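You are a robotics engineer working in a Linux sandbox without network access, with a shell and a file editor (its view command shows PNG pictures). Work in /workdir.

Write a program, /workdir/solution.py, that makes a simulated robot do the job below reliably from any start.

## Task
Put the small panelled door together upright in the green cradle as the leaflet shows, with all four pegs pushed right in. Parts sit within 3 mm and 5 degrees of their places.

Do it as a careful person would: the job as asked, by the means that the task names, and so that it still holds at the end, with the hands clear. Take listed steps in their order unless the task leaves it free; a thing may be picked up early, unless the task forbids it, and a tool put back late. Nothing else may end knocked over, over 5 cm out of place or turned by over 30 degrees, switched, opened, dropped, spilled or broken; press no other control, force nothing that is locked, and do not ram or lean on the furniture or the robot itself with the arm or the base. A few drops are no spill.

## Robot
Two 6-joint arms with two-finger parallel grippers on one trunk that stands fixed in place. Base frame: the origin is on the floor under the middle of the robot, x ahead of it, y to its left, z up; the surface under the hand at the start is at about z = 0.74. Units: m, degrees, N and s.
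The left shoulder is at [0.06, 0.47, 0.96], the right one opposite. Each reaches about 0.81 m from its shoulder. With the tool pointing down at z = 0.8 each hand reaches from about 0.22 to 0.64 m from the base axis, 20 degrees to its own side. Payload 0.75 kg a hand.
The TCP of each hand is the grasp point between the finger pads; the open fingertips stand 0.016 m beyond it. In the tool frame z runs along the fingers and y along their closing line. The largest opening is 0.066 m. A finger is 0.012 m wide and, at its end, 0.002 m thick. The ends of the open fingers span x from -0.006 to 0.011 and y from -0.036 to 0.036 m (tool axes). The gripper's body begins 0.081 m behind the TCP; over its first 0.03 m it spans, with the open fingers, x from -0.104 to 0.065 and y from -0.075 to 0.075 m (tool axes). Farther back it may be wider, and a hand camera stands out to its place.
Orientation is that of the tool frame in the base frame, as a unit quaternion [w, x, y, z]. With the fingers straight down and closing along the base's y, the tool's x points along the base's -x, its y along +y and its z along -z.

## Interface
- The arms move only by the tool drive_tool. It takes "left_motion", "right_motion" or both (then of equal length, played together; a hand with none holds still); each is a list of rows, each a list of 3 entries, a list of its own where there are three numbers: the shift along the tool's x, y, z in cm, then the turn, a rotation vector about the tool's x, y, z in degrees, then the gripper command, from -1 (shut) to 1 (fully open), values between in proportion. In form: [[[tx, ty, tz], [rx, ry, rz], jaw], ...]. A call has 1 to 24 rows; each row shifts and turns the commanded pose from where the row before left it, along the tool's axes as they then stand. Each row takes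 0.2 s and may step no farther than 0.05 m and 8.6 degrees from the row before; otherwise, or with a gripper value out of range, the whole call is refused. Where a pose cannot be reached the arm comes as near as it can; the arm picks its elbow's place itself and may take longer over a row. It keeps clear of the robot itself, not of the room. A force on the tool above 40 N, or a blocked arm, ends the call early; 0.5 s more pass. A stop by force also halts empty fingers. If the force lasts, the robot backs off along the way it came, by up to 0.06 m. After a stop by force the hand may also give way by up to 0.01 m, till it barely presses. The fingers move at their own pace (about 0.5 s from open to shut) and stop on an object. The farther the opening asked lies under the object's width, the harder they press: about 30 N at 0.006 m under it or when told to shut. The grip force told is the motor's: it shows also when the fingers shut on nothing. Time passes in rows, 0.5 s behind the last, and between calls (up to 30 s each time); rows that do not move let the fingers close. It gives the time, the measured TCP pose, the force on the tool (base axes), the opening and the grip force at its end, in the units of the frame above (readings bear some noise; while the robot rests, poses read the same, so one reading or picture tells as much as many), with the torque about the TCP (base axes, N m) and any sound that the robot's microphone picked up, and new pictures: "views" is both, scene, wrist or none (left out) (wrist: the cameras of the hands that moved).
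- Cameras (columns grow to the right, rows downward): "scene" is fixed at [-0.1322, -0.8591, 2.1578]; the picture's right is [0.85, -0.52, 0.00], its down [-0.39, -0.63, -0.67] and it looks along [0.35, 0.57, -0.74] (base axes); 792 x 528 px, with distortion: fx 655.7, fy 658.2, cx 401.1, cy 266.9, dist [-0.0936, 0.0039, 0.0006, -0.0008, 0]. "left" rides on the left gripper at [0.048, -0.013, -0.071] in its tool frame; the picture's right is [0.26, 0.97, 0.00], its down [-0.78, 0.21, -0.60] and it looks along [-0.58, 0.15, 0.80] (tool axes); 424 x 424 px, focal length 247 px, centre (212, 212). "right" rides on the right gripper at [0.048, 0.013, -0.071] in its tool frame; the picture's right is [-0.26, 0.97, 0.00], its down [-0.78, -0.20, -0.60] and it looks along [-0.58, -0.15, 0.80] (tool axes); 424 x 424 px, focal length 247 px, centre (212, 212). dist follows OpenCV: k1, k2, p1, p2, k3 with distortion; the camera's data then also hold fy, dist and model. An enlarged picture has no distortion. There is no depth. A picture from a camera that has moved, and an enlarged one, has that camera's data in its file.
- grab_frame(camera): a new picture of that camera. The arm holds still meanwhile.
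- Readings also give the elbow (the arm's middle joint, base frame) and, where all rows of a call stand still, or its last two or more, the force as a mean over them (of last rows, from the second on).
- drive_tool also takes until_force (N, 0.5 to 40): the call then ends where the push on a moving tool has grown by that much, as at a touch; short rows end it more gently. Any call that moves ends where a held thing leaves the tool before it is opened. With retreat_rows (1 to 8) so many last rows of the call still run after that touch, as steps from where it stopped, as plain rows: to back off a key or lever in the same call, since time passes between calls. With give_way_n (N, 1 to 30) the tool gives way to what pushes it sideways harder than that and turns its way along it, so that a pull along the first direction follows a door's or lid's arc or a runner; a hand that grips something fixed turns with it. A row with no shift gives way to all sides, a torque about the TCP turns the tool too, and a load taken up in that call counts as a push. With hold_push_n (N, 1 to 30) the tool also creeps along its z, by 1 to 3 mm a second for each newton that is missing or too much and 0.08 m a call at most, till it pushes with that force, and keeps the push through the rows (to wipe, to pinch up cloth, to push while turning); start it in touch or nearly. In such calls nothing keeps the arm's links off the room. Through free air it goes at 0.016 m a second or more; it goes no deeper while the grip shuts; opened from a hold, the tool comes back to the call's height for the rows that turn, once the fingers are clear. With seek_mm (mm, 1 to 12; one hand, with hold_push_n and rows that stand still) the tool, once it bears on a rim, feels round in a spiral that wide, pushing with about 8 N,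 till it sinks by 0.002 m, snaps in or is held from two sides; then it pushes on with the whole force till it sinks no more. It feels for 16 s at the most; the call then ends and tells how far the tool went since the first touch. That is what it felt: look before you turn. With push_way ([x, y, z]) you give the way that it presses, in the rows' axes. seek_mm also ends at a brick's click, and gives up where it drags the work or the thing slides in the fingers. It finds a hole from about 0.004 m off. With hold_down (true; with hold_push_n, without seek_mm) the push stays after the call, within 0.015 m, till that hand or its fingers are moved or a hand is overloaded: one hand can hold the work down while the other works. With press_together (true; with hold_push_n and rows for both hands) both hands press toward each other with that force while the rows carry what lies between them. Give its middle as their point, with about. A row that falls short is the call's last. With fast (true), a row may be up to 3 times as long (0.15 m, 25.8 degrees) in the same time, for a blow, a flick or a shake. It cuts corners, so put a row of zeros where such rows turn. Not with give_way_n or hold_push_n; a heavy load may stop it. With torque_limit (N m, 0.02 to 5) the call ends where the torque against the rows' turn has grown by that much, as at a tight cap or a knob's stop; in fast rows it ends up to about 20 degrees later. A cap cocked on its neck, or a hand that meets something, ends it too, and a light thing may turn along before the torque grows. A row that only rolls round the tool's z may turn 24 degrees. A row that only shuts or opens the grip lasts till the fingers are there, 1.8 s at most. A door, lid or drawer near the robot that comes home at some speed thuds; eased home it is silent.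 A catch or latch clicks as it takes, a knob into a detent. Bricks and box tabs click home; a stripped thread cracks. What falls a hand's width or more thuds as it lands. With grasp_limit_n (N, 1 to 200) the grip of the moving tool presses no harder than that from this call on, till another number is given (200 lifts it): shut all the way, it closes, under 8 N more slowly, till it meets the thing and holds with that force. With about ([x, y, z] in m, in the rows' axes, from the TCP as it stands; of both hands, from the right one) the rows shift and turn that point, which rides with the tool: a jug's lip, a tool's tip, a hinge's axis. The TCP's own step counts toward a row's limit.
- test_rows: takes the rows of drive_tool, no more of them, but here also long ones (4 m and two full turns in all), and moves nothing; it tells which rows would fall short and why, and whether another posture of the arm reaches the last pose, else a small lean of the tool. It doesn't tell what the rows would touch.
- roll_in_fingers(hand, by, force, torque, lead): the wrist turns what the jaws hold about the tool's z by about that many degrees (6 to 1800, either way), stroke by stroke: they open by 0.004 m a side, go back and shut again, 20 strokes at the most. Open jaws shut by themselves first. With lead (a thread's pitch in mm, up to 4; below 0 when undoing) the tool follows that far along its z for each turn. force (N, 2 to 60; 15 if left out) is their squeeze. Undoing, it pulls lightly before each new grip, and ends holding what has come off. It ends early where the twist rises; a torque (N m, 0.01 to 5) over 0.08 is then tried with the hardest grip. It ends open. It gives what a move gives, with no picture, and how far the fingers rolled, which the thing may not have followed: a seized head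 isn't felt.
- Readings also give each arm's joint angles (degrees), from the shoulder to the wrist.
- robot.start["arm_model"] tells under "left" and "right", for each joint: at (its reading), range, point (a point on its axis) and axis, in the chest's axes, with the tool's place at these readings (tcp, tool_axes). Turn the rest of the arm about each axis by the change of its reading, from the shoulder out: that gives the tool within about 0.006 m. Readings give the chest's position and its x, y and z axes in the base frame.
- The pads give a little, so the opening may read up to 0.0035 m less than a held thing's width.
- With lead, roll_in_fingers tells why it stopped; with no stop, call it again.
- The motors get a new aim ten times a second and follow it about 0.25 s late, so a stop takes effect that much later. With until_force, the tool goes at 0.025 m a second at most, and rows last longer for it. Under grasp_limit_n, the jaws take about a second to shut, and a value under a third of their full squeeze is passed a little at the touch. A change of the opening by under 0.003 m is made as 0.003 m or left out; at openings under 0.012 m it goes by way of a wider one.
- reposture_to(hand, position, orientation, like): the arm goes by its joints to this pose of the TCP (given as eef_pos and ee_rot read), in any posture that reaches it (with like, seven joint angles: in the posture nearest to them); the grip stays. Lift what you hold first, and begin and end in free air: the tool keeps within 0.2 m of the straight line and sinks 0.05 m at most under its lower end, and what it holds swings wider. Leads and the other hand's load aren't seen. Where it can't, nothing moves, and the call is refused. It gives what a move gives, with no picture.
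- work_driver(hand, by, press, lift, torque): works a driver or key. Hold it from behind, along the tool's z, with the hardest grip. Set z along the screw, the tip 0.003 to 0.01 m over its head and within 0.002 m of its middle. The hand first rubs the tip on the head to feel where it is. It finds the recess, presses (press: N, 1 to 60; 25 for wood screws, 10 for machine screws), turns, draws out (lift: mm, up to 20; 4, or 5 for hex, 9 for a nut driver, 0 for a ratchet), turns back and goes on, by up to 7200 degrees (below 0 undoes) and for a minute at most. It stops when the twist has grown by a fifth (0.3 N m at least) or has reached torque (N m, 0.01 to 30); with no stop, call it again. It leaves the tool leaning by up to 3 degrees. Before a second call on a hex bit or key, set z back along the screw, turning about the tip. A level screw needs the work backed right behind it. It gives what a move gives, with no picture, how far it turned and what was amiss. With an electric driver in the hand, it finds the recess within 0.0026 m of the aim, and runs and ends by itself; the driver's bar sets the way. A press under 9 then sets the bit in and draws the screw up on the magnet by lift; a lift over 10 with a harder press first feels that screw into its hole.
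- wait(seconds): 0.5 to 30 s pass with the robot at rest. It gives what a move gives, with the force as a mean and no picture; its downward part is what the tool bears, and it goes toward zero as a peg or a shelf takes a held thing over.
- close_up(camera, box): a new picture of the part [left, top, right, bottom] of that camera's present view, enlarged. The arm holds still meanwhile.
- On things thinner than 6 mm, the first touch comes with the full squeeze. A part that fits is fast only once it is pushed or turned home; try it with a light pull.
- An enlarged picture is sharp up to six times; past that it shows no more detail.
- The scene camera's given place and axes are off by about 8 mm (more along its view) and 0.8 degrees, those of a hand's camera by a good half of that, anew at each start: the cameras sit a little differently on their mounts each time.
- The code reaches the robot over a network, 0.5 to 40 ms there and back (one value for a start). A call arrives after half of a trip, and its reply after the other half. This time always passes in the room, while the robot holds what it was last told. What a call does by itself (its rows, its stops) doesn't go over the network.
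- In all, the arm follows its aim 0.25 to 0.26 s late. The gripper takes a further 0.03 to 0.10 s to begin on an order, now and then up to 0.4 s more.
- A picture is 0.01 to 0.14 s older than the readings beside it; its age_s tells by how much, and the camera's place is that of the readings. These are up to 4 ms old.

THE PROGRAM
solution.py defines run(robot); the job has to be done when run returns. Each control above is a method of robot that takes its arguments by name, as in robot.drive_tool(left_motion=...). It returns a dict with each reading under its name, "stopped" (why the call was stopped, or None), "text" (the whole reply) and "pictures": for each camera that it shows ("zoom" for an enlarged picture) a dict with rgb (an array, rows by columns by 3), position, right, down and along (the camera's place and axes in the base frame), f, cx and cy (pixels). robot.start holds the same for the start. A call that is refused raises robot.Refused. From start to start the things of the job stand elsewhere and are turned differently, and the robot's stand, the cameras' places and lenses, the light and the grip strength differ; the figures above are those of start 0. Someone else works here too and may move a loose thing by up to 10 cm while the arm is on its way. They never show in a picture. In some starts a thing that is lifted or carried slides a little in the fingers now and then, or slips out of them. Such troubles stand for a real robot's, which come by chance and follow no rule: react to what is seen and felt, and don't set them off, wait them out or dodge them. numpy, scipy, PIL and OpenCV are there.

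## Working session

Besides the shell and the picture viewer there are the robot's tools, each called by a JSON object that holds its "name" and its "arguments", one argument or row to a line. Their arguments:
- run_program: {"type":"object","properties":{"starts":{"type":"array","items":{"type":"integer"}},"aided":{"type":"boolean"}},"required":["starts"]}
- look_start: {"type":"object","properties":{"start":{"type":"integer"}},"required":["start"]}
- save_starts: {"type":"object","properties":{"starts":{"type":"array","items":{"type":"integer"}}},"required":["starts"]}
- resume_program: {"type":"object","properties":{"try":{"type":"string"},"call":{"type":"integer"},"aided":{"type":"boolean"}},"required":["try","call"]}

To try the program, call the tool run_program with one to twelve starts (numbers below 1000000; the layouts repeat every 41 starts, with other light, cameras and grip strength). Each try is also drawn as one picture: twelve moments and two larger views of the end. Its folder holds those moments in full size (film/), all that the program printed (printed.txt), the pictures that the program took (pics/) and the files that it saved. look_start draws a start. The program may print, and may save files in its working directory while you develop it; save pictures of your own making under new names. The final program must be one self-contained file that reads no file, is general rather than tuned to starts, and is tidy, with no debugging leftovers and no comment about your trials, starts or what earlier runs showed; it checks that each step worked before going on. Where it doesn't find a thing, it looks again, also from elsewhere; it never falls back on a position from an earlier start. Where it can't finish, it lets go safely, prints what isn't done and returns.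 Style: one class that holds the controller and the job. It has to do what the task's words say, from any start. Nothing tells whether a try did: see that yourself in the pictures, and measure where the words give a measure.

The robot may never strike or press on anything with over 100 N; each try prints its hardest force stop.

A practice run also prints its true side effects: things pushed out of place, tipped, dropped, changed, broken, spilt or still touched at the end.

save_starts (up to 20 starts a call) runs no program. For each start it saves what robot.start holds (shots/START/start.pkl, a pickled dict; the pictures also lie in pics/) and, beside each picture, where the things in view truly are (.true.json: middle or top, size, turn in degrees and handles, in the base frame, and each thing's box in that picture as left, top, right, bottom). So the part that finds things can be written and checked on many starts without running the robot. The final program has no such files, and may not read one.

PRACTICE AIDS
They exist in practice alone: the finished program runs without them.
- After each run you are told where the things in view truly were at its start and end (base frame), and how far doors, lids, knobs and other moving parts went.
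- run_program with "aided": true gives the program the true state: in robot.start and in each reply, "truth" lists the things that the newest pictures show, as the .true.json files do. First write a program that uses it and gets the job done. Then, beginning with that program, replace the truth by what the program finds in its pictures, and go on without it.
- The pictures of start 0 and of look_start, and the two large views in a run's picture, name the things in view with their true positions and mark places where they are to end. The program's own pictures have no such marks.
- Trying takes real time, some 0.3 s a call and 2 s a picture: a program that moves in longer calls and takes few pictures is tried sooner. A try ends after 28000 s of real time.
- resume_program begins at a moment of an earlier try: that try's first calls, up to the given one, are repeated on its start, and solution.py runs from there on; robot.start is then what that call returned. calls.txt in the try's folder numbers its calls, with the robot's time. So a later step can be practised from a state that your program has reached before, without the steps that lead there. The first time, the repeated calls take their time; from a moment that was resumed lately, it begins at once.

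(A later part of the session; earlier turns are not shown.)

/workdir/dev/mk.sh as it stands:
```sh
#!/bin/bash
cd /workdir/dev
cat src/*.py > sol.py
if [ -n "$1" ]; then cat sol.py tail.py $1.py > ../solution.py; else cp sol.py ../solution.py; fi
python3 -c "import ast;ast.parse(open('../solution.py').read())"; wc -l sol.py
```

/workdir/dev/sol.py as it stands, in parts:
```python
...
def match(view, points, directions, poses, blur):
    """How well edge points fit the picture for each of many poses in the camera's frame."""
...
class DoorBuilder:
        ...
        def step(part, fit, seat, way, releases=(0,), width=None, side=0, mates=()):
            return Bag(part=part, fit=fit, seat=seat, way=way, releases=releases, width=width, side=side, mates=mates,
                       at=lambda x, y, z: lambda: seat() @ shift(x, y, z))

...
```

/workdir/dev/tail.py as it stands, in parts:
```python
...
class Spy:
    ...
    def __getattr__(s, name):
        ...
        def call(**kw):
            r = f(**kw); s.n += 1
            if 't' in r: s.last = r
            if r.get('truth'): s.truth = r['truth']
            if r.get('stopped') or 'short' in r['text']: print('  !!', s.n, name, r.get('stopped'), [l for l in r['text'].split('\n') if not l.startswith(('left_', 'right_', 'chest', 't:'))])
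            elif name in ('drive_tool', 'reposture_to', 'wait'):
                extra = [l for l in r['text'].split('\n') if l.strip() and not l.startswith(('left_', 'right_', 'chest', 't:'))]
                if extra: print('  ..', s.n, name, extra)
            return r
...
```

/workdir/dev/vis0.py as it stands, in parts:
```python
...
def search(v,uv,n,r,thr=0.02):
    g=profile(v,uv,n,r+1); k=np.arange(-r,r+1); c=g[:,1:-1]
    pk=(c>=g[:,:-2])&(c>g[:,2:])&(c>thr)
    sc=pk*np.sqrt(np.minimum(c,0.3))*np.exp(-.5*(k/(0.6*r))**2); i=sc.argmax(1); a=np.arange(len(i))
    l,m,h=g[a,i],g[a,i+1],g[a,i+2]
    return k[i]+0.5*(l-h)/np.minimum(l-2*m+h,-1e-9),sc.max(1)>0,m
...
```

{"name": "run_program", "arguments": {
  "starts": [1,4,5,10],
  "aided": true
}}

```text
start 1: the program ran to its end; ended at 1488 s after 694 calls; force stops 0; side effects: none; picture: runs/024_start1/film.png
truly, at the start (base frame, m): wide bottom rail middle [0.42, 0.02, 0.781], turned -90.0 degrees; narrow top rail middle [0.355, 0.02, 0.777], turned -90.0 degrees; oak stile middle [0.56, 0.37, 0.864], turned -90.0 degrees; oak stile middle [0.56, 0.295, 0.864], turned -90.0 degrees; oak muntin middle [0.56, 0.225, 0.832], turned -90.0 degrees; walnut panel middle [0.49, -0.205, 0.833], turned -90.0 degrees; maple panel middle [0.49, -0.295, 0.833], turned -90.0 degrees; maple panel middle [0.57, -0.205, 0.833], turned -90.0 degrees; walnut panel middle [0.57, -0.295, 0.833], turned -90.0 degrees; walnut peg middle [0.43, 0.355, 0.775], turned -90.0 degrees; walnut peg middle [0.43, 0.305, 0.775], turned -90.0 degrees; walnut peg middle [0.43, 0.255, 0.775], turned -90.0 degrees; walnut peg middle [0.43, 0.205, 0.775], turned -90.0 degrees; door cradle middle [0.52, 0.02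, 0.797], turned -90.0 degrees; panelled door kit board middle [0.47, 0.02, 0.767], turned -90.0 degrees
truly, at the end (base frame, m): wide bottom rail middle [0.521, 0.02, 0.817], turned -90.0 degrees; narrow top rail middle [0.521, 0.02, 0.987], turned -90.0 degrees; oak stile middle [0.521, -0.088, 0.9], turned 90.0 degrees; oak stile middle [0.521, 0.126, 0.9], turned -90.0 degrees; oak muntin middle [0.521, 0.019, 0.904], turned -89.0 degrees; walnut panel middle [0.521, -0.055, 0.904], turned -90.0 degrees; maple panel middle [0.521, -0.01, 0.904], turned -90.0 degrees; maple panel middle [0.521, 0.049, 0.904], turned 90.0 degrees; walnut panel middle [0.521, 0.095, 0.904], turned -90.0 degrees; walnut peg middle [0.514, 0.127, 0.987], turned 73.0 degrees; walnut peg middle [0.514, -0.088, 0.987], turned -81.0 degrees; walnut peg middle [0.514, 0.126, 0.817], turned -95.0 degrees; walnut peg middle [0.513, -0.087, 0.817], turned 92.0 degrees; oak drawer pull middle [0.405, -0.69, 0.754], turned 87.0 degrees
210.0]"]
[672 t=1441 r=1487] look right True q=0.85 n=1 dt=1.8 cam [-0.34 -0.09  0.14  0.01  0.03  0.  ] weak {} 
        focus 0.97 [ 0.86  0.65  0.57 -0.   -0.14  0.22] sd [0.28 0.39 0.34 0.3  0.3  0.61]
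  .. 673 drive_tool ["left joints allow a turn about the tool's z of: [180.0, -170.0]"]
[675 t=1445 r=1491] look right True q=0.83 n=1 dt=1.5 cam [-0.19 -0.07  0.01 -0.01  0.02  0.01] weak {'muntin6': 0.38} 
        focus 0.99 [-0.02  0.08 -0.24 -0.01 -0.13 -0.05] sd [0.26 0.35 0.28 0.24 0.23 0.61]
  .. 676 drive_tool ["left joints allow a turn about the tool's z of: [180.0, -170.0]"]
  .. 677 drive_tool ["left joints allow a turn about the tool's z of: [180.0, -170.0]"]
  .. 678 drive_tool ["left joints allow a turn about the tool's z of: [180.0, -170.0]"]
[678 t=1451 r=1496]     hover [-1.74 -0.5   0.69 -0.27 -0.14 -0.12] F [ 1.4 -3.1 -1.1] w 12.3
  .. 679 drive_tool ["left joints allow a turn about the tool's z of: [180.0, -170.0]"]
[679 t=1453 r=1498]     press [ 3.1   0.35 -0.37 -0.19  0.15  0.06] F [-4.8  4.5  1.7] w 12.3
  .. 680 drive_tool ["left joints allow a turn about the tool's z of: [180.0, -170.0]"]
[680 t=1455 r=1501]     press [ 3.37 -0.21 -0.74 -0.32  0.18  0.17] F [-3.1  4.   1.8] w 12.3
  .. 681 drive_tool ["left joints allow a turn about the tool's z of: [180.0, -170.0]"]
[681 t=1458 r=1505]     lowered [-0.61 -0.48  0.3  -0.15  0.1   0.04] F [ 0.1  0.3 -1.2] w 12.3
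  .. 682 drive_tool ["left joints allow a turn about the tool's z of: [180.0, -170.0]"]
  .. 683 drive_tool ["left joints allow a turn about the tool's z of: [180.0, -170.0]"]
[685 t=1464 r=1513] look left True q=0.81 n=3 dt=3.7 cam [-6.83  2.44  0.33  1.13  2.42  1.96] weak {} 
        focus 0.66 [ 1.16  0.26 -0.44 -0.01 -1.97  1.42] sd [0.4  0.61 1.22 0.8  0.78 0.  ]
[687 t=1464 r=1517] look right True q=0.81 n=2 dt=4.5 cam [-0.15  0.23  0.05  0.05 -0.01  0.02] weak {} 
        focus 0.67 [-0.87  1.07  0.55 -0.01 -0.71  0.66] sd [0.21 0.32 0.27 0.32 0.34 0.  ]
[687 t=1464 r=1517] STEP 12 True peg true [ -6. 107. 228.] yaw 73.0 tilt 93 est-true [ 0.86  0.59 -0.7 ] rot [  1.6  -92.82   1.39]
[688 t=1470 r=1519] CHECKPOINT 12
  .. 689 drive_tool ["left joints allow a turn about the tool's z of: [170.0, -170.0]"]
  .. 690 drive_tool ["left joints allow a turn about the tool's z of: [170.0, -180.0]"]
  .. 691 drive_tool ["right joints allow a turn about the tool's z of: [90.0, -260.0]"]
  .. 692 drive_tool ["right joints allow a turn about the tool's z of: [180.0, -170.0]"]

start 4: the program ran to its end; ended at 1567 s after 726 calls; force stops 0; side effects: none; picture: runs/024_start4/film.png
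truly, at the start (base frame, m): wide bottom rail middle [0.42, 0.12, 0.781], turned -90.0 degrees; narrow top rail middle [0.355, 0.12, 0.777], turned -90.0 degrees; oak stile middle [0.56, 0.47, 0.864], turned -90.0 degrees; oak stile middle [0.56, 0.395, 0.864], turned -90.0 degrees; oak muntin middle [0.56, 0.325, 0.832], turned -90.0 degrees; walnut panel middle [0.49, -0.105, 0.833], turned -90.0 degrees; maple panel middle [0.49, -0.195, 0.833], turned -90.0 degrees; maple panel middle [0.57, -0.105, 0.833], turned -90.0 degrees; walnut panel middle [0.57, -0.195, 0.833], turned -90.0 degrees; walnut peg middle [0.43, 0.455, 0.775], turned -90.0 degrees; walnut peg middle [0.43, 0.405, 0.775], turned -90.0 degrees; walnut peg middle [0.43, 0.355, 0.775], turned -90.0 degrees; walnut peg middle [0.43, 0.305, 0.775], turned -90.0 degrees; panelled door kit board middle [0.47, 0.12, 0.767], turned -90.0 degrees; door cradle middle [0.52, 0.12, 0.797], turned -90.0 degrees
truly, at the end (base frame, m): wide bottom rail middle [0.521, 0.119, 0.817], turned -90.0 degrees; narrow top rail middle [0.521, 0.119, 0.987], turned 90.0 degrees; oak stile middle [0.521, 0.012, 0.9], turned 90.0 degrees; oak stile middle [0.52, 0.226, 0.9], turned -90.0 degrees; oak muntin middle [0.521, 0.119, 0.904], turned -90.0 degrees; walnut panel middle [0.521, 0.044, 0.904], turned -90.0 degrees; maple panel middle [0.521, 0.089, 0.904], turned 90.0 degrees; maple panel middle [0.521, 0.149, 0.904], turned 90.0 degrees; walnut panel middle [0.521, 0.195, 0.904], turned -90.0 degrees; walnut peg middle [0.514, 0.227, 0.987], turned 87.0 degrees; walnut peg middle [0.514, 0.012, 0.987], turned 83.0 degrees; walnut peg middle [0.513, 0.226, 0.817], turned -71.0 degrees; walnut peg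 middle [0.514, 0.012, 0.817], turned -86.0 degrees; oak drawer pull middle [0.405, -0.59, 0.754], turned 87.0 degrees; walnut candle block middle [0.485, -0.6, 0.754], turned 98.0 degrees
] weak {} 
        focus 0.94 [-0.9  -0.47  0.43 -0.01 -0.89 -0.8 ] sd [0.28 0.41 0.32 0.32 0.27 0.61]
  .. 704 drive_tool ["left joints allow a turn about the tool's z of: [160.0, -180.0]"]
[706 t=1521 r=1531] look right True q=0.87 n=1 dt=1.5 cam [ 0.07 -0.08  0.05  0.01  0.01 -0.03] weak {'muntin6': 0.47, 'peg13': 0.55} 
        focus 0.82 [-0.05 -0.22 -0.22 -0.02 -0.05 -0.06] sd [0.25 0.37 0.28 0.25 0.21 0.61]
  .. 707 drive_tool ["left joints allow a turn about the tool's z of: [160.0, -180.0]"]
  .. 708 drive_tool ["left joints allow a turn about the tool's z of: [160.0, -180.0]"]
  .. 709 drive_tool ["left joints allow a turn about the tool's z of: [160.0, -180.0]"]
[709 t=1527 r=1537]     hover [-2.55 -0.98  0.36 -0.08 -0.03 -0.18] F [ 0.4 -0.4 -0.7] w 12.4
  .. 710 drive_tool ["left joints allow a turn about the tool's z of: [160.0, -180.0]"]
[710 t=1529 r=1540]     press [ 3.04 -0.39 -0.1  -0.2   0.16  0.02] F [-3.6  3.8  1.2] w 12.4
  .. 711 drive_tool ["left joints allow a turn about the tool's z of: [160.0, -180.0]"]
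[711 t=1531 r=1543]     press [ 3.36 -0.47  0.13 -0.13  0.06 -0.08] F [-3.8  2.4  2.2] w 12.4
  .. 712 drive_tool ["left joints allow a turn about the tool's z of: [160.0, -180.0]"]
[712 t=1534 r=1549]     lowered [ 0.08 -1.78  0.61 -0.2   0.22 -0.06] F [ 1.  -3.2 -1.3] w 12.4
  .. 713 drive_tool ["left joints allow a turn about the tool's z of: [160.0, -180.0]"]
  .. 714 drive_tool ["left joints allow a turn about the tool's z of: [160.0, -180.0]"]
[716 t=1540 r=1557] look left True q=0.76 n=3 dt=4.1 cam [ 3.71  1.99  1.98  1.32 -1.42 -1.01] weak {} 
        focus 0.66 [-0.37 -0.24  0.   -0.   -0.68  0.97] sd [0.45 0.57 1.21 0.76 0.81 0.  ]
[718 t=1540 r=1563] look right True q=0.84 n=2 dt=5.4 cam [ 0.13  0.04  0.01 -0.02  0.01 -0.01] weak {} 
        focus 0.6 [-0.63  0.2   0.27 -0.01 -0.31  0.92] sd [0.23 0.35 0.28 0.44 0.42 0.  ]
[718 t=1540 r=1563] STEP 12 True peg true [ -6. 107. 228.] yaw 87.0 tilt 93 est-true [-0.27 -0.65  0.02] rot [  1.56 -91.1    1.34]
[719 t=1547 r=1565] CHECKPOINT 12
  .. 720 drive_tool ["left joints allow a turn about the tool's z of: [160.0, -180.0]"]
  .. 721 drive_tool ["left joints allow a turn about the tool's z of: [160.0, -180.0]"]
  .. 722 drive_tool ["left joints allow a turn about the tool's z of: [170.0, -180.0]"]
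  .. 723 drive_tool ["right joints allow a turn about the tool's z of: [130.0, -210.0]"]
  .. 724 drive_tool ["right joints allow a turn about the tool's z of: [180.0, -170.0]"]

start 5: the program ran to its end; ended at 1554 s after 732 calls; force stops 0; side effects: none; picture: runs/024_start5/film.png
truly, at the start (base frame, m): wide bottom rail middle [0.37, 0.07, 0.781], turned -90.0 degrees; narrow top rail middle [0.305, 0.07, 0.777], turned -90.0 degrees; oak stile middle [0.51, 0.42, 0.864], turned -90.0 degrees; oak stile middle [0.51, 0.345, 0.864], turned -90.0 degrees; oak muntin middle [0.51, 0.275, 0.832], turned -90.0 degrees; walnut panel middle [0.44, -0.155, 0.833], turned -90.0 degrees; maple panel middle [0.44, -0.245, 0.833], turned -90.0 degrees; maple panel middle [0.52, -0.155, 0.833], turned -90.0 degrees; walnut panel middle [0.52, -0.245, 0.833], turned -90.0 degrees; walnut peg middle [0.38, 0.405, 0.775], turned -90.0 degrees; walnut peg middle [0.38, 0.355, 0.775], turned -90.0 degrees; walnut peg middle [0.38, 0.305, 0.775], turned -90.0 degrees; walnut peg middle [0.38, 0.255, 0.775], turned -90.0 degrees; door cradle middle [0.47, 0.07, 0.797], turned -90.0 degrees; panelled door kit board middle [0.42, 0.07, 0.767], turned -90.0 degrees
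truly, at the end (base frame, m): wide bottom rail middle [0.47, 0.07, 0.817], turned -90.0 degrees; narrow top rail middle [0.47, 0.07, 0.987], turned -90.0 degrees; oak stile middle [0.47, -0.037, 0.9], turned 90.0 degrees; oak stile middle [0.47, 0.177, 0.9], turned -90.0 degrees; oak muntin middle [0.47, 0.071, 0.904], turned -90.0 degrees; walnut panel middle [0.47, -0.005, 0.904], turned -90.0 degrees; maple panel middle [0.47, 0.042, 0.904], turned 90.0 degrees; maple panel middle [0.47, 0.1, 0.904], turned 90.0 degrees; walnut panel middle [0.47, 0.145, 0.904], turned -90.0 degrees; walnut peg middle [0.463, 0.177, 0.987], turned 85.0 degrees; walnut peg middle [0.463, -0.038, 0.987], turned 73.0 degrees; walnut peg middle [0.463, 0.177, 0.817], turned -86.0 degrees; walnut peg middle [0.462, -0.037, 0.817], turned 94.0 degrees; oak drawer pull middle [0.355, -0.64, 0.754], turned 87.0 degrees; walnut candle block middle [0.435, -0.65, 0.754], turned 98.0 degrees
s z of: [170.0, -170.0]"]
[710 t=1513 r=1536] look right True q=0.87 n=1 dt=1.9 cam [-0.33 -0.26  0.17 -0.05 -0.01  0.01] weak {} 
        focus 0.96 [ 0.26 -0.49  0.87  0.   -1.09 -0.92] sd [0.32 0.47 0.31 0.36 0.33 0.62]
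  .. 711 drive_tool ["left joints allow a turn about the tool's z of: [180.0, -160.0]"]
[713 t=1516 r=1540] look right True q=0.87 n=1 dt=1.3 cam [-0.27 -0.03  0.04 -0.04  0.02  0.01] weak {} 
        focus 0.95 [ 0.05  0.16  0.   -0.   -0.16 -0.24] sd [0.27 0.4  0.26 0.29 0.26 0.61]
  .. 714 drive_tool ["left joints allow a turn about the tool's z of: [180.0, -160.0]"]
  .. 715 drive_tool ["left joints allow a turn about the tool's z of: [180.0, -160.0]"]
  .. 716 drive_tool ["left joints allow a turn about the tool's z of: [180.0, -160.0]"]
[716 t=1522 r=1545]     hover [-1.97 -0.26 -0.97  0.1   0.35 -0.07] F [-0.2  0.9 -2.3] w 12.5
  .. 717 drive_tool ["left joints allow a turn about the tool's z of: [180.0, -160.0]"]
[717 t=1524 r=1547]     press [ 3.31 -0.14  0.03  0.1   0.   -0.05] F [-2.5  4.1  0.9] w 12.5
  .. 718 drive_tool ["left joints allow a turn about the tool's z of: [180.0, -160.0]"]
[718 t=1526 r=1550]     press [ 3.13  0.52 -0.04 -0.    0.1  -0.07] F [-2.7  2.6 -0.1] w 12.5
  .. 719 drive_tool ["left joints allow a turn about the tool's z of: [180.0, -160.0]"]
[719 t=1529 r=1555]     lowered [-0.34  0.64  0.35 -0.09  0.09 -0.07] F [0.1 1.3 0.2] w 12.5
  .. 720 drive_tool ["left joints allow a turn about the tool's z of: [180.0, -160.0]"]
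  .. 721 drive_tool ["left joints allow a turn about the tool's z of: [180.0, -160.0]"]
[723 t=1534 r=1563] look left True q=0.85 n=2 dt=3.1 cam [-4.01  1.95  2.49  1.58  1.58  1.18] weak {} 
        focus 0.74 [-0.38 -0.43  0.69 -0.01 -2.37 -1.55] sd [0.23 0.53 1.21 0.51 0.51 0.  ]
[725 t=1534 r=1566] look right True q=0.82 n=1 dt=3.1 cam [-0.01  0.1   0.16 -0.03 -0.05 -0.01] weak {} 
        focus 0.73 [-0.06 -0.25  0.08 -0.05 -0.64  0.63] sd [0.18 0.36 0.29 0.28 0.28 0.  ]
[725 t=1534 r=1566] STEP 12 True peg true [ -7. 107. 228.] yaw 85.0 tilt 93 est-true [ 0.07 -0.77 -0.14] rot [ -0.74 -93.13  -1.11]
[726 t=1538 r=1568] CHECKPOINT 12
  .. 727 drive_tool ["left joints allow a turn about the tool's z of: [170.0, -170.0]"]
  .. 728 drive_tool ["left joints allow a turn about the tool's z of: [170.0, -180.0]"]
  .. 729 drive_tool ["right joints allow a turn about the tool's z of: [180.0, -170.0]"]
  .. 730 drive_tool ["right joints allow a turn about the tool's z of: [180.0, -170.0]"]

start 10: the program ran to its end; ended at 1596 s after 743 calls; force stops 0; side effects: none; picture: runs/024_start10/film.png
truly, at the start (base frame, m): wide bottom rail middle [0.47, 0.07, 0.781], turned -90.0 degrees; narrow top rail middle [0.405, 0.07, 0.777], turned -90.0 degrees; oak stile middle [0.61, 0.42, 0.864], turned -90.0 degrees; oak stile middle [0.61, 0.345, 0.864], turned -90.0 degrees; oak muntin middle [0.61, 0.275, 0.832], turned -90.0 degrees; walnut panel middle [0.54, -0.155, 0.833], turned -90.0 degrees; maple panel middle [0.54, -0.245, 0.833], turned -90.0 degrees; maple panel middle [0.62, -0.155, 0.833], turned -90.0 degrees; walnut panel middle [0.62, -0.245, 0.833], turned -90.0 degrees; walnut peg middle [0.48, 0.405, 0.775], turned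 -90.0 degrees; walnut peg middle [0.48, 0.355, 0.775], turned -90.0 degrees; walnut peg middle [0.48, 0.305, 0.775], turned -90.0 degrees; walnut peg middle [0.48, 0.255, 0.775], turned -90.0 degrees; oak drawer pull middle [0.455, -0.64, 0.754], turned 87.0 degrees; walnut candle block middle [0.535, -0.65, 0.754], turned 98.0 degrees; beech door wedge middle [0.62, -0.64, 0.754], turned 94.0 degrees
truly, at the end (base frame, m): wide bottom rail middle [0.57, 0.07, 0.817], turned -90.0 degrees; narrow top rail middle [0.57, 0.07, 0.987], turned -90.0 degrees; oak stile middle [0.57, -0.037, 0.9], turned 90.0 degrees; oak stile middle [0.57, 0.177, 0.9], turned -90.0 degrees; oak muntin middle [0.57, 0.07, 0.904], turned -90.0 degrees; walnut panel middle [0.57, -0.005, 0.904], turned -90.0 degrees; maple panel middle [0.57, 0.04, 0.904], turned 90.0 degrees; maple panel middle [0.57, 0.1, 0.904], turned 90.0 degrees; walnut panel middle [0.57, 0.145, 0.904], turned -90.0 degrees; walnut peg middle [0.563, 0.177, 0.987], turned 85.0 degrees; walnut peg middle [0.563, -0.037, 0.987], turned 83.0 degrees; walnut peg middle [0.563, 0.177, 0.817], turned -86.0 degrees; walnut peg middle [0.563, -0.037, 0.817], turned 93.0 degrees; oak drawer pull middle [0.455, -0.64, 0.754], turned 87.0 degrees
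look right True q=0.86 n=1 dt=1.8 cam [-0.08  0.04 -0.14  0.01 -0.02 -0.  ] weak {'peg13': 0.55} 
        focus 0.96 [-0.55  1.37 -0.52  0.02  0.96  1.32] sd [0.29 0.41 0.3  0.33 0.3  0.61]
  .. 722 drive_tool ["left joints allow a turn about the tool's z of: [180.0, -160.0]"]
[724 t=1555 r=1554] look right True q=0.84 n=1 dt=1.3 cam [-0.1   0.01 -0.16  0.02  0.01 -0.01] weak {} 
        focus 0.94 [-0.01  0.06 -0.11 -0.01  0.01  0.05] sd [0.26 0.37 0.25 0.27 0.24 0.61]
  .. 725 drive_tool ["left joints allow a turn about the tool's z of: [180.0, -160.0]"]
  .. 726 drive_tool ["left joints allow a turn about the tool's z of: [180.0, -160.0]"]
  .. 727 drive_tool ["left joints allow a turn about the tool's z of: [180.0, -160.0]"]
[727 t=1561 r=1559]     hover [-2.39  0.24 -0.73 -0.01  0.18  0.21] F [ 0.1  0.2 -0.6] w 12.4
  .. 728 drive_tool ["left joints allow a turn about the tool's z of: [180.0, -160.0]"]
[728 t=1563 r=1561]     press [ 3.47 -0.39  0.57 -0.25 -0.01  0.  ] F [-3.5  3.   0.5] w 12.4
  .. 729 drive_tool ["left joints allow a turn about the tool's z of: [180.0, -160.0]"]
[729 t=1565 r=1564]     press [ 3.07  0.11  0.17 -0.04 -0.02 -0.01] F [-4.7  3.7  2.5] w 12.4
  .. 730 drive_tool ["left joints allow a turn about the tool's z of: [180.0, -160.0]"]
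[730 t=1568 r=1569]     lowered [-0.43 -0.68  0.06  0.16 -0.06 -0.02] F [ 0.7 -0.5 -1.6] w 12.4
  .. 731 drive_tool ["left joints allow a turn about the tool's z of: [180.0, -160.0]"]
  .. 732 drive_tool ["left joints allow a turn about the tool's z of: [180.0, -160.0]"]
[734 t=1573 r=1578] look left True q=0.70 n=3 dt=4.2 cam [-0.68 -1.78 -0.23 -0.64  0.19  0.22] weak {'top rail3': 0.53} 
        focus 0.68 [ 0.03 -0.09  0.04 -0.   -0.67  0.31] sd [0.37 0.58 1.19 0.78 0.68 0.  ]
[736 t=1573 r=1583] look right True q=0.87 n=2 dt=4.9 cam [-0.36 -0.    0.32  0.    0.01 -0.  ] weak {'peg13': 0.55} 
        focus 0.68 [-0.61 -0.38  0.33  0.03 -2.46 -2.28] sd [0.36 0.54 0.31 0.34 0.38 0.  ]
[736 t=1573 r=1583] STEP 12 True peg true [ -7. 107. 228.] yaw 85.0 tilt 93 est-true [ 0.6   0.39 -0.59] rot [ -1.66 -93.13  -1.8 ]
[737 t=1579 r=1585] CHECKPOINT 12
  .. 738 drive_tool ["left joints allow a turn about the tool's z of: [170.0, -170.0]"]
  .. 739 drive_tool ["left joints allow a turn about the tool's z of: [170.0, -180.0]"]
  .. 740 drive_tool ["right joints allow a turn about the tool's z of: [180.0, -170.0]"]
  .. 741 drive_tool ["right joints allow a turn about the tool's z of: [180.0, -170.0]"]
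```

```bash
cd /workdir/dev; sed -i "s/'chest', 't:'))\]\$/'chest', 't:')) and 'joints allow' not in l]/" tail.py; grep -n "joints allow" tail.py; cat > scan.py <<'E'
import sys,re,glob
import numpy as np
for f in sys.argv[1:]:
    L=[l.rstrip() for l in open(f+'/printed.txt') if 'joints allow' not in l or '!!' in l or l.count('"')>2 or l.count("', ")>0]
    print('==',f); step=[]; n=0
    for i,l in enumerate(L):
        if '!!' in l or '  .. ' in l or 'FAILED' in l or 'NO PLAN' in l or 'slow route' in l or 'blind' in l or 'False' in l or 'Error' in l or 'Traceback' in l or 'FIND' in l: print('   ',l[:230])
        m=re.match(r'\s+focus (\S+) \[(.*?)\]',l)
        if m:
            v=np.array(m.group(2).split(),float)
            if (abs(v[:3]).max()>3 or abs(v[3:]).max()>3): print('   ',L[i-1][:120],'|',l.strip()[:80])
        m=re.search(r'look \w+ True q=(\S+) n=\d+ dt=\S+ cam \[(.*?)\]',l)
        if m and n>0:
            v=np.array(m.group(2).split(),float)
            if float(m.group(1))<0.7 or abs(v[:3]).max()>2.5: print('    cam?',l[:150])
        m=re.search(r'\]     (hover|press|sweep|slid|bear)',l)
        if m: step.append(m.group(1)[0])
        m=re.search(r't=(\d+).*STEP (\d+) (\w+)',l)
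        if 'CHECKPOINT survey' in l: n=1
        if m: print(f'  step {m.group(2)} t={m.group(1)} {m.group(3)}',''.join(step), re.findall(r'est-true (\[.*?\])',l)); step=[]
E
python3 scan.py ../runs/024_start*
```

```text
21:                extra = [l for l in r['text'].split('\n') if l.strip() and not l.startswith(('left_', 'right_', 'chest', 't:')) and 'joints allow' not in l]
== ../runs/024_start1
  step 0 t=204 True hp ['[ 0.27 -0.14 -0.  ]']
  step 1 t=328 True hppp ['[ 0.5  -0.15 -0.12]']
  step 2 t=405 True hppp ['[ 0.87  1.28 -1.01]']
    [209 t=491 r=465] look left True q=0.88 n=2 dt=2.2 cam [ 0.18  0.41 -0.04  0.07  0.   -0.07] weak {'panel7': 0.27} | focus 0.7 [-0.13 -0.62  1.54 -0.03 -5.09 -1.21] sd [0.2  0.19 0.39 0.33 0.37 0. 
  step 3 t=491 True hpp ['[-0.27 -0.45 -0.13]']
    [244 t=562 r=538] look right True q=0.78 n=3 dt=5.0 cam [-0.06  0.47 -0.52 -0.01 -0.01  0.01] weak {'stile4': 0.42} | focus 0.75 [ 0.03  0.52  0.75  0.03 -3.75 -1.59] sd [0.56 0.62 0.37 0.55 0.41 0.
  step 4 t=562 True hpp ['[ 1.35  1.51 -1.45]']
  step 5 t=644 True hp ['[ 0.38 -0.17 -0.49]']
    cam? [288 t=664 r=615] look right True q=0.65 n=2 dt=2.2 cam [ 0.37 -0.15 -0.04 -0.04  0.01  0.05] weak {'bottom rail2': 0.55, 'stile4': 0.46, 'panel8': 0.
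  step 6 t=762 True hps ['[ 0.15  0.1  -0.56]']
    cam? [346 t=783 r=721] look right True q=0.69 n=3 dt=2.3 cam [-0.96  0.09  0.45  0.28  0.02 -0.06] weak {'cradle1': 0.52, 'bottom rail2': 0.3, 'muntin6': 0
  step 7 t=900 True hps ['[-0.04 -0.27 -0.56]']
  step 8 t=1023 True hphphpp ['[ 0.38 -0.15 -0.55]']
  step 9 t=1210 True hphphpssshp ['[-0.52 -0.24 -0.57]']
  step 10 t=1311 True hphphp ['[0.71 0.11 0.11]']
    [651 t=1391 r=1442] look left True q=0.89 n=2 dt=2.7 cam [ 0.9  -1.7  -1.96 -0.94 -0.37  0.15] weak {} | focus 0.73 [ 1.34  0.07  0.05 -0.01 -1.23  4.  ] sd [0.37 0.65 1.22 0.7  0.72 0.
    [653 t=1391 r=1446] look right True q=0.82 n=2 dt=3.9 cam [0.02 0.06 0.24 0.   0.06 0.03] weak {} | focus 0.76 [-0.9   1.15  0.45  0.33 -3.77 -4.28] sd [0.46 0.64 0.35 0.36 0.37 0.
  step 11 t=1391 True hpp ['[ 0.67  2.33 -1.14]']
    cam? [685 t=1464 r=1513] look left True q=0.81 n=3 dt=3.7 cam [-6.83  2.44  0.33  1.13  2.42  1.96] weak {}
  step 12 t=1464 True hpp ['[ 0.86  0.59 -0.7 ]']
== ../runs/024_start10
  step 0 t=199 True hp ['[ 0.49 -0.81 -0.01]']
  step 1 t=335 True hppp ['[ 0.36 -0.91 -0.02]']
    cam? [149 t=348 r=322] look left True q=0.66 n=3 dt=2.3 cam [ 0.17  0.4  -0.26  0.01 -0.02 -0.04] weak {'muntin6': 0.44, 'peg14': 0.42}
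  step 2 t=418 True hppp ['[ 0.08 -0.81 -0.1 ]']
    [225 t=513 r=473] look left True q=0.88 n=1 dt=1.4 cam [ 0.57  0.32 -0.11 -0.02  0.01 -0.04] weak {'panel7': 0.36} | focus 0.75 [ 0.61  0.16  1.46 -0.03 -5.56 -0.61] sd [0.2  0.19 0.4  0.33 0.38 0.
  step 3 t=513 True hpp ['[ 0.28 -0.25 -0.11]']
  step 4 t=593 True hpp ['[-0.36 -0.98 -0.41]']
  step 5 t=692 True hp ['[ 1.07 -0.17 -0.58]']
  step 6 t=797 True hpps ['[ 0.76 -0.31 -0.55]']
    cam? [367 t=817 r=730] look right True q=0.64 n=3 dt=2.4 cam [-0.2  -0.42 -0.77 -0.11 -0.03 -0.04] weak {'bottom rail2': 0.07, 'top rail3': 0.32, 'muntin6'
  step 7 t=943 True hps ['[ 0.7  -0.24 -0.56]']
    cam? [447 t=1010 r=903] look left True q=0.65 n=2 dt=4.2 cam [-0.28 -0.08  0.35 -0.05  0.02  0.05] weak {'top rail3': 0.38}
  step 8 t=1130 True hphphp ['[ 0.87 -0.65 -0.56]']
  step 9 t=1304 True hphphphp ['[ 0.03 -0.9  -0.55]']
    cam? [655 t=1408 r=1409] look left True q=0.81 n=3 dt=3.7 cam [-0.15 -0.38  3.33  0.15 -0.02 -0.04] weak {}
  step 10 t=1418 True hphphpp ['[ 0.82 -0.68  0.29]']
  step 11 t=1497 True hpp ['[ 0.91 -0.67  0.05]']
  step 12 t=1573 True hpp ['[ 0.6   0.39 -0.59]']
== ../runs/024_start4
  step 0 t=199 True hp ['[ 0.47 -1.06 -0.01]']
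  step 1 t=338 True hpppp ['[ 0.55  0.4  -0.04]']
    cam? [172 t=410 r=396] look left True q=0.81 n=2 dt=3.0 cam [-0.28  2.51  0.34  0.28 -0.01  0.17] weak {}
  step 2 t=410 True hppp ['[ 0.61 -0.02 -0.07]']
  step 3 t=511 True hpssp ['[-0.73 -0.9   0.11]']
    [251 t=590 r=556] look left True q=0.89 n=2 dt=2.5 cam [ 0.26  0.06 -0.38  0.07 -0.   -0.01] weak {} | focus 0.75 [ 3.63 -0.5   0.4  -0.02 -4.46 -1.18] sd [0.56 0.46 0.54 0.72 0.82 0.
    [253 t=590 r=559] look right True q=0.89 n=2 dt=3.0 cam [-0.06  0.    0.06  0.   -0.03  0.03] weak {'stile4': 0.55} | focus 0.78 [-3.37  0.25  0.83 -0.12 -0.06  1.49] sd [0.46 0.62 0.24 0.39 0.38 0.
  step 4 t=590 True hpp ['[-0.24 -0.14 -0.12]']
  step 5 t=670 True hp ['[ 0.76  0.31 -0.5 ]']
  step 6 t=776 True hps ['[ 0.4  -0.32 -0.55]']
  step 7 t=925 True hps ['[-0.18 -0.41 -0.56]']
  step 8 t=1098 True hpphphp ['[ 0.74 -0.19 -0.56]']
  step 9 t=1266 True hphphp ['[ 0.17 -0.5  -0.55]']
    [599 t=1332 r=1299] look left True q=0.94 n=1 dt=1.9 cam [ 0.04 -0.13  0.59  0.03  0.02  0.03] weak {} | focus 0.98 [-0.35 -0.43  3.74 -1.14  1.51  0.01] sd [0.31 0.92 0.46 0.64 0.15 0.
    [606 t=1342 r=1322] look left True q=0.90 n=3 dt=3.6 cam [ 0.2   0.14 -0.04  0.02 -0.02 -0.07] weak {'muntin6': 0.33} | focus 1.0 [-0.28  0.33 -5.21 -0.43  0.22  0.37] sd [0.23 5.01 0.55 0.9  0.15 0.1
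  step 10 t=1389 True hphphp ['[ 0.13 -1.88 -0.48]']
    [680 t=1457 r=1479] look right True q=0.83 n=3 dt=4.6 cam [ 0.22  0.82 -0.33  0.07 -0.07 -0.03] weak {} | focus 0.68 [-0.52  0.24  1.68 -0.21 -4.18  2.89] sd [0.35 0.52 0.32 0.36 0.37 0.
  step 11 t=1457 True hpp ['[ 0.25 -0.91  0.36]']
    cam? [716 t=1540 r=1557] look left True q=0.76 n=3 dt=4.1 cam [ 3.71  1.99  1.98  1.32 -1.42 -1.01] weak {}
  step 12 t=1540 True hpp ['[-0.27 -0.65  0.02]']
== ../runs/024_start5
  step 0 t=215 True hp ['[ 0.13 -0.06 -0.01]']
  step 1 t=345 True hpppp ['[ 0.36  0.06 -0.35]']
  step 2 t=415 True hppp ['[ 0.37  0.31 -0.1 ]']
  step 3 t=507 True hpp ['[-0.77 -0.72 -0.54]']
    [256 t=579 r=533] look left True q=0.87 n=2 dt=2.6 cam [-0.04  0.13 -0.11 -0.    0.01  0.02] weak {} | focus 0.67 [ 0.36 -1.45  1.07 -0.02 -4.29 -2.52] sd [0.21 0.24 0.38 0.34 0.38 0.
  step 4 t=579 True hpp ['[-0.84 -0.58 -0.2 ]']
  step 5 t=666 True hp ['[ 0.89 -0.32 -0.5 ]']
    [324 t=723 r=645] look right True q=0.91 n=1 dt=1.6 cam [-0.31 -0.15 -0.24  0.04 -0.01 -0.01] weak {} | focus 0.9 [-3.48 -0.73  0.32 -0.07  1.44 -0.46] sd [0.31 0.62 0.57 0.28 0.2  0.5
  step 6 t=771 True hppss ['[ 0.2   0.27 -0.55]']
  step 7 t=919 True hps ['[ 0.17  0.14 -0.55]']
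  step 8 t=1096 True hphphphp ['[-0.34 -1.23 -0.57]']
  step 9 t=1270 True hphphp ['[ 0.14 -0.3  -0.55]']
  step 10 t=1380 True hphphp ['[ 0.55 -0.16 -0.25]']
    cam? [688 t=1458 r=1488] look left True q=0.86 n=3 dt=4.1 cam [-0.74 -3.09 -1.45 -1.49  0.09  0.64] weak {}
  step 11 t=1458 True hppp ['[ 0.13  0.61 -0.75]']
    cam? [723 t=1534 r=1563] look left True q=0.85 n=2 dt=3.1 cam [-4.01  1.95  2.49  1.58  1.58  1.18] weak {}
  step 12 t=1534 True hpp ['[ 0.07 -0.77 -0.14]']
```

```bash
cd /workdir/dev; ./mk.sh x7
```

```text
1469 sol.py
```

{"name": "run_program", "arguments": {
  "starts": [2,3,6,7,8,9,11,12,13,14,15,16]
}}

```text
start 2: the program ran to its end; ended at 1414 s after 694 calls; force stops 0; side effects: none; picture: runs/025_start2/film.png
truly, at the start (base frame, m): wide bottom rail middle [0.42, 0.02, 0.781], turned -90.0 degrees; narrow top rail middle [0.355, 0.02, 0.777], turned -90.0 degrees; oak stile middle [0.56, 0.37, 0.864], turned -90.0 degrees; oak stile middle [0.56, 0.295, 0.864], turned -90.0 degrees; oak muntin middle [0.56, 0.225, 0.832], turned -90.0 degrees; walnut panel middle [0.49, -0.205, 0.833], turned -90.0 degrees; maple panel middle [0.49, -0.295, 0.833], turned -90.0 degrees; maple panel middle [0.57, -0.205, 0.833], turned -90.0 degrees; walnut panel middle [0.57, -0.295, 0.833], turned -90.0 degrees; walnut peg middle [0.43, 0.305, 0.775], turned -90.0 degrees; walnut peg middle [0.43, 0.255, 0.775], turned -90.0 degrees; walnut peg middle [0.43, 0.205, 0.775], turned -90.0 degrees; door cradle middle [0.52, 0.02, 0.797], turned -90.0 degrees; panelled door kit board middle [0.47, 0.02, 0.767], turned -90.0 degrees
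truly, at the end (base frame, m): wide bottom rail middle [0.521, 0.02, 0.817], turned -90.0 degrees; narrow top rail middle [0.52, 0.02, 0.988], turned -90.0 degrees; oak stile middle [0.521, -0.088, 0.901], turned 90.0 degrees; oak stile middle [0.52, 0.127, 0.9], turned -90.0 degrees; oak muntin middle [0.52, 0.019, 0.904], turned -90.0 degrees; walnut panel middle [0.521, -0.055, 0.904], turned -90.0 degrees; maple panel middle [0.521, -0.009, 0.904], turned -90.0 degrees; maple panel middle [0.52, 0.048, 0.904], turned 90.0 degrees; walnut panel middle [0.52, 0.095, 0.904], turned -90.0 degrees; walnut peg middle [0.513, 0.127, 0.987], turned 84.0 degrees; walnut peg middle [0.513, -0.088, 0.987], turned -60.0 degrees; walnut peg middle [0.513, 0.127, 0.817], turned -85.0 degrees; walnut peg middle [0.513, -0.087, 0.817], turned -88.0 degrees; oak drawer pull middle [0.405, -0.69, 0.754], turned 87.0 degrees
3]     hover [-2.75  0.09  0.15 -0.13 -0.02 -0.05] F [ 0.9 -0.4 -0.2] w 12.5
[643 t=1311 r=1516]     press [ 2.72  0.53  0.49 -0.23  0.11 -0.3 ] F [-4.2  8.9  0.6] w 12.5
[644 t=1313 r=1519]     press [ 2.39 -0.53  0.08  0.14 -0.07 -0.18] F [-4.8  9.1  0.1] w 12.5
[645 t=1316 r=1524]     lowered [-0.02 -0.28  0.38  0.16  0.02 -0.09] F [-0.1  0.  -0.8] w 12.5
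[649 t=1322 r=1531] look left True q=0.76 n=2 dt=2.5 cam [ 0.08 -1.04 -2.45 -0.07  0.22 -0.3 ] weak {} 
        focus 0.82 [-0.02 -0.03 -0.26 -0.01 -0.96 -1.15] sd [0.21 0.47 1.14 0.44 0.42 0.  ]
[651 t=1322 r=1534] look right True q=0.85 n=2 dt=3.0 cam [ 0.25  0.12  0.29  0.04  0.02 -0.07] weak {} 
        focus 0.65 [-0.79 -0.37  0.13 -0.   -0.31 -0.48] sd [0.16 0.27 0.28 0.28 0.28 0.  ]
[651 t=1322 r=1534] STEP 11 True 
[652 t=1326 r=1536] CHECKPOINT 11
[652 t=1326 r=1537] plan peg cost 2.5 lift 0.0 dt=0.9 [('left', np.int64(14), array([ 0., -0., 24.]), array([ 0., -0., -1.]))] None
[657 t=1338 r=1547] look left True q=0.92 n=2 dt=0.9 cam [-0.12 -0.1   0.09  0.01  0.   -0.03] weak {} 
        focus 0.63 [ 0.03 -0.01 -0.   -0.05 -0.02  0.  ] sd [0.19 0.2  0.08 0.38 0.39 0.5 ]
[664 t=1353 r=1559] take left peg True support 0.6296296296296297 opening 12.5 [-0.25 -0.    0.    0.    0.05 -0.  ]
[672 t=1374 r=1580] look right True q=0.91 n=1 dt=1.0 cam [-0.14 -0.33 -0.22  0.15 -0.03 -0.  ] weak {} 
        focus 0.95 [-0.67  0.12  0.26  0.01 -0.47 -0.5 ] sd [0.24 0.46 0.36 0.38 0.31 0.61]
[675 t=1376 r=1583] look right True q=0.94 n=1 dt=1.1 cam [-0.26 -0.06 -0.15  0.04  0.02 -0.06] weak {} 
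        focus 0.99 [ 0.08  0.36  0.01  0.01  0.01 -0.07] sd [0.2  0.41 0.3  0.3  0.23 0.61]
[678 t=1382 r=1589]     hover [-2.19  0.59 -0.76  0.07  0.33 -0.01] F [-0.6  1.4 -1.2] w 12.5
[679 t=1384 r=1592]     press [ 2.94 -1.36  0.63  0.19 -0.14 -0.29] F [-1.4  3.7  0.6] w 12.5
[680 t=1386 r=1596]     press [ 3.28 -1.15  0.74  0.2  -0.17 -0.22] F [-3.3  5.5  1.5] w 12.5
[681 t=1389 r=1601]     lowered [-0.46  0.3  -0.05  0.09 -0.06 -0.  ] F [-1.5  3.1  0.2] w 12.5
[685 t=1394 r=1608] look left True q=0.66 n=3 dt=2.7 cam [-1.94  3.59 -0.8   1.69  0.61  0.1 ] weak {} 
        focus 0.75 [ 0.25 -0.2  -0.48 -0.   -0.84  1.39] sd [0.42 0.6  1.22 0.74 0.74 0.  ]
[687 t=1394 r=1610] look right True q=0.86 n=2 dt=2.6 cam [-0.24 -0.14 -0.03  0.01 -0.02 -0.02] weak {} 
        focus 0.61 [-0.46  0.1   0.49  0.02 -0.78 -0.19] sd [0.21 0.39 0.34 0.41 0.37 0.  ]
[687 t=1394 r=1610] STEP 12 True 
[688 t=1398 r=1612] CHECKPOINT 12

start 3: the program ran to its end; ended at 446 s after 183 calls; force stops 0; side effects: pd stile1 is still touched; picture: runs/025_start3/film.png
truly, at the start (base frame, m): wide bottom rail middle [0.42, 0.02, 0.781], turned -90.0 degrees; narrow top rail middle [0.355, 0.02, 0.777], turned -90.0 degrees; oak stile middle [0.56, 0.37, 0.864], turned -90.0 degrees; oak stile middle [0.56, 0.295, 0.864], turned -90.0 degrees; oak muntin middle [0.56, 0.225, 0.832], turned -90.0 degrees; walnut panel middle [0.49, -0.205, 0.833], turned -90.0 degrees; maple panel middle [0.49, -0.295, 0.833], turned -90.0 degrees; maple panel middle [0.57, -0.205, 0.833], turned -90.0 degrees; walnut panel middle [0.57, -0.295, 0.833], turned -90.0 degrees; walnut peg middle [0.43, 0.355, 0.775], turned -90.0 degrees; walnut peg middle [0.43, 0.305, 0.775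], turned -90.0 degrees; walnut peg middle [0.43, 0.255, 0.775], turned -90.0 degrees; walnut peg middle [0.43, 0.205, 0.775], turned -90.0 degrees; door cradle middle [0.52, 0.02, 0.797], turned -90.0 degrees; panelled door kit board middle [0.47, 0.02, 0.767], turned -90.0 degrees
truly, at the end (base frame, m): wide bottom rail middle [0.521, 0.018, 0.818], turned -90.0 degrees; narrow top rail middle [0.355, 0.02, 0.777], turned -90.0 degrees; oak stile middle [0.521, -0.089, 0.9], turned 90.0 degrees; oak stile middle [0.522, 0.124, 0.901], turned -90.0 degrees; oak muntin middle [0.56, 0.225, 0.832], turned -90.0 degrees; walnut panel middle [0.49, -0.205, 0.833], turned -90.0 degrees; maple panel middle [0.49, -0.295, 0.833], turned -90.0 degrees; maple panel middle [0.57, -0.205, 0.833], turned -90.0 degrees; walnut panel middle [0.57, -0.295, 0.833], turned -90.0 degrees; walnut peg middle [0.43, 0.355, 0.775], turned -90.0 degrees; walnut peg middle [0.43, 0.305, 0.775], turned -90.0 degrees; walnut peg middle [0.43, 0.255, 0.775], turned -90.0 degrees; walnut peg middle [0.43, 0.205, 0.775], turned -90.0 degrees; door cradle middle [0.521, 0.019, 0.797], turned -90.0 degrees; panelled door kit board middle [0.47, 0.02, 0.767], turned -90.0 degrees; panelled door leaflet middle [0.788, 0.031, 0.873], turned -96.0 degrees
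2 r=469] look right True q=0.87 n=1 dt=1.9 cam [ 0.12 -0.27 -0.15  0.03  0.05 -0.01] weak {'muntin6': 0.38, 'peg13': 0.45, 'peg14': 0.54} 
        focus 0.84 [ 0.86  0.9   0.08  0.32 -0.09 -0.08] sd [0.2  0.43 0.16 0.36 0.18 0.15]
[153 t=365 r=475] look right True q=0.85 n=1 dt=1.6 cam [-0.05 -0.39 -0.25  0.01  0.06  0.01] weak {'peg13': 0.45, 'peg14': 0.46} 
        focus 0.82 [ 0.11  0.12 -0.13 -0.02  0.03  0.04] sd [0.15 0.34 0.13 0.3  0.15 0.11]
[156 t=371 r=483]     hover [ 0.3  -0.53  2.93 -0.18 -0.02 -0.13] F [ 2.1 -0.8 -1. ] w 19.4
[157 t=373 r=487]     press [ 0.11 -0.37 -3.02 -0.13  0.06 -0.15] F [ 1.2 -0.7  2.1] w 19.4
[158 t=375 r=490]     press [ 0.21  0.02 -2.59 -0.19 -0.03  0.07] F [ 1.6 -0.5  1.5] w 19.4
[159 t=380 r=500]     press [ 0.93 -1.93  7.21 -1.01 -0.15 -0.01] F [-2.9  4.1  9.7] w 19.4
[160 t=385 r=508]     sweep [ 1.64 -2.44  7.13 -1.14 -0.29  0.14] F [-4.   5.6  9.8] w 19.4
[161 t=389 r=515]     sweep [ 1.48 -2.54  7.01 -1.14 -0.19  0.08] F [-3.5  4.8 10. ] w 19.4
[162 t=394 r=523]     sweep [ 2.39 -2.46  7.1  -1.01 -0.42  0.32] F [-4.6  2.7  8. ] w 19.4
[165 t=396 r=529] look right True q=0.88 n=3 dt=2.4 cam [-0.56 -0.04  0.25 -0.02  0.08 -0.03] weak {'peg13': 0.45} 
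        focus 0.87 [-0.42  2.03  1.79  0.97  0.08 -0.31] sd [0.19 0.46 0.22 0.34 0.17 0.16]
[167 t=402 r=538]     hover [ 1.05 -0.48  8.67 -0.79 -0.31 -0.22] F [-3.9  3.9  2.6] w 19.4
[168 t=405 r=543]     press [ 1.3  -0.87  8.51 -0.96 -0.41 -0.12] F [-4.8  6.2 12. ] w 19.4
[169 t=410 r=550]     sweep [ 1.56 -1.29  8.44 -1.1  -0.3   0.12] F [-4.7  6.7 12.7] w 19.4
[170 t=414 r=558]     sweep [ 1.54 -1.47  8.4  -1.04 -0.18 -0.07] F [-7.7  6.9 13.3] w 19.4
[171 t=419 r=566]     sweep [ 1.96 -1.45  8.19 -0.88 -0.42  0.07] F [-4.9  4.8 12.1] w 19.5
[174 t=421 r=572] look right True q=0.88 n=3 dt=2.4 cam [-0.32 -0.12  0.33 -0.04  0.04 -0.01] weak {'peg13': 0.55} 
        focus 0.86 [-1.49  1.37  1.67  1.46  0.99 -0.35] sd [0.2  0.48 0.23 0.33 0.17 0.16]
[176 t=427 r=581]     hover [ 0.52 -1.35  9.6  -0.75  0.03 -0.08] F [-6.6  3.8  7. ] w 19.5
[177 t=430 r=586]     press [ 0.95 -2.53  9.42 -1.38 -0.02  0.19] F [-4.7  7.3 14.2] w 19.5
[178 t=434 r=592]     sweep [ 1.72 -2.94  9.82 -1.42 -0.32  0.16] F [-4.3  6.3 15.3] w 19.5
[179 t=439 r=600]     sweep [ 1.26 -3.02  9.6  -1.36 -0.07  0.34] F [-4.3  6.1 14.4] w 19.5
[180 t=444 r=605]     sweep [ 1.17 -3.06  9.47 -1.18 -0.2   0.26] F [-3.9  5.6 13.4] w 19.5
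[180 t=444 r=605] STEP 2 False 
[181 t=444 r=607] CHECKPOINT fail

start 6: the program ran to its end; ended at 1002 s after 454 calls; force stops 0; side effects: none; picture: runs/025_start6/film.png
truly, at the start (base frame, m): wide bottom rail middle [0.42, 0.02, 0.781], turned -90.0 degrees; narrow top rail middle [0.355, 0.02, 0.777], turned -90.0 degrees; oak stile middle [0.56, 0.37, 0.864], turned -90.0 degrees; oak stile middle [0.56, 0.295, 0.864], turned -90.0 degrees; oak muntin middle [0.56, 0.225, 0.832], turned -90.0 degrees; walnut panel middle [0.49, -0.205, 0.833], turned -90.0 degrees; maple panel middle [0.49, -0.295, 0.833], turned -90.0 degrees; maple panel middle [0.57, -0.205, 0.833], turned -90.0 degrees; walnut panel middle [0.57, -0.295, 0.833], turned -90.0 degrees; walnut peg middle [0.43, 0.355, 0.775], turned -90.0 degrees; walnut peg middle [0.43, 0.305, 0.775], turned -90.0 degrees; walnut peg middle [0.43, 0.255, 0.775], turned -90.0 degrees; walnut peg middle [0.43, 0.205, 0.775], turned -90.0 degrees; door cradle middle [0.52, 0.02, 0.797], turned -90.0 degrees; panelled door kit board middle [0.47, 0.02, 0.767], turned -90.0 degrees
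truly, at the end (base frame, m): wide bottom rail middle [0.521, 0.02, 0.817], turned -90.0 degrees; narrow top rail middle [0.355, 0.02, 0.777], turned -90.0 degrees; oak stile middle [0.521, -0.087, 0.9], turned 90.0 degrees; oak stile middle [0.521, 0.126, 0.9], turned -90.0 degrees; oak muntin middle [0.521, 0.02, 0.904], turned -90.0 degrees; walnut panel middle [0.521, -0.055, 0.904], turned -90.0 degrees; maple panel middle [0.49, -0.295, 0.833], turned -91.0 degrees; maple panel middle [0.57, -0.205, 0.833], turned -90.0 degrees; walnut panel middle [0.521, 0.095, 0.904], turned -90.0 degrees; walnut peg middle [0.43, 0.355, 0.775], turned -90.0 degrees; walnut peg middle [0.43, 0.305, 0.775], turned -90.0 degrees; walnut peg middle [0.514, 0.127, 0.817], turned -86.0 degrees; walnut peg middle [0.514, -0.088, 0.817], turned 94.0 degrees; door cradle middle [0.521, 0.02, 0.797], turned -90.0 degrees; panelled door kit board middle [0.47, 0.02, 0.767], turned -90.0 degrees; panelled door leaflet middle [0.792, 0.042, 0.873], turned -102.0 degrees
  0.03  0.01] F [0.3 1.3 2.4] w 43.7
[407 t=912 r=1034]     lean 0.5 [-0.41 -8.01  0.21  0.04  0.06 -0.26] F [ 0.7 -1.8  0.8] w 43.7
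[408 t=916 r=1037]     slid [-0.65 -0.04 -0.14 -0.14  0.32 -0.02] F [ 3.5 -6.8 -0.6] w 43.7
[410 t=916 r=1038] look left True q=0.93 n=1 dt=1.1 cam [ 0.08 -0.03  0.22 -0.02 -0.   -0.03] weak {} 
        focus 0.98 [-0.01 -0.02 -0.09  0.02 -0.02  0.01] sd [0.39 0.36 0.18 0.14 0.18 0.22]
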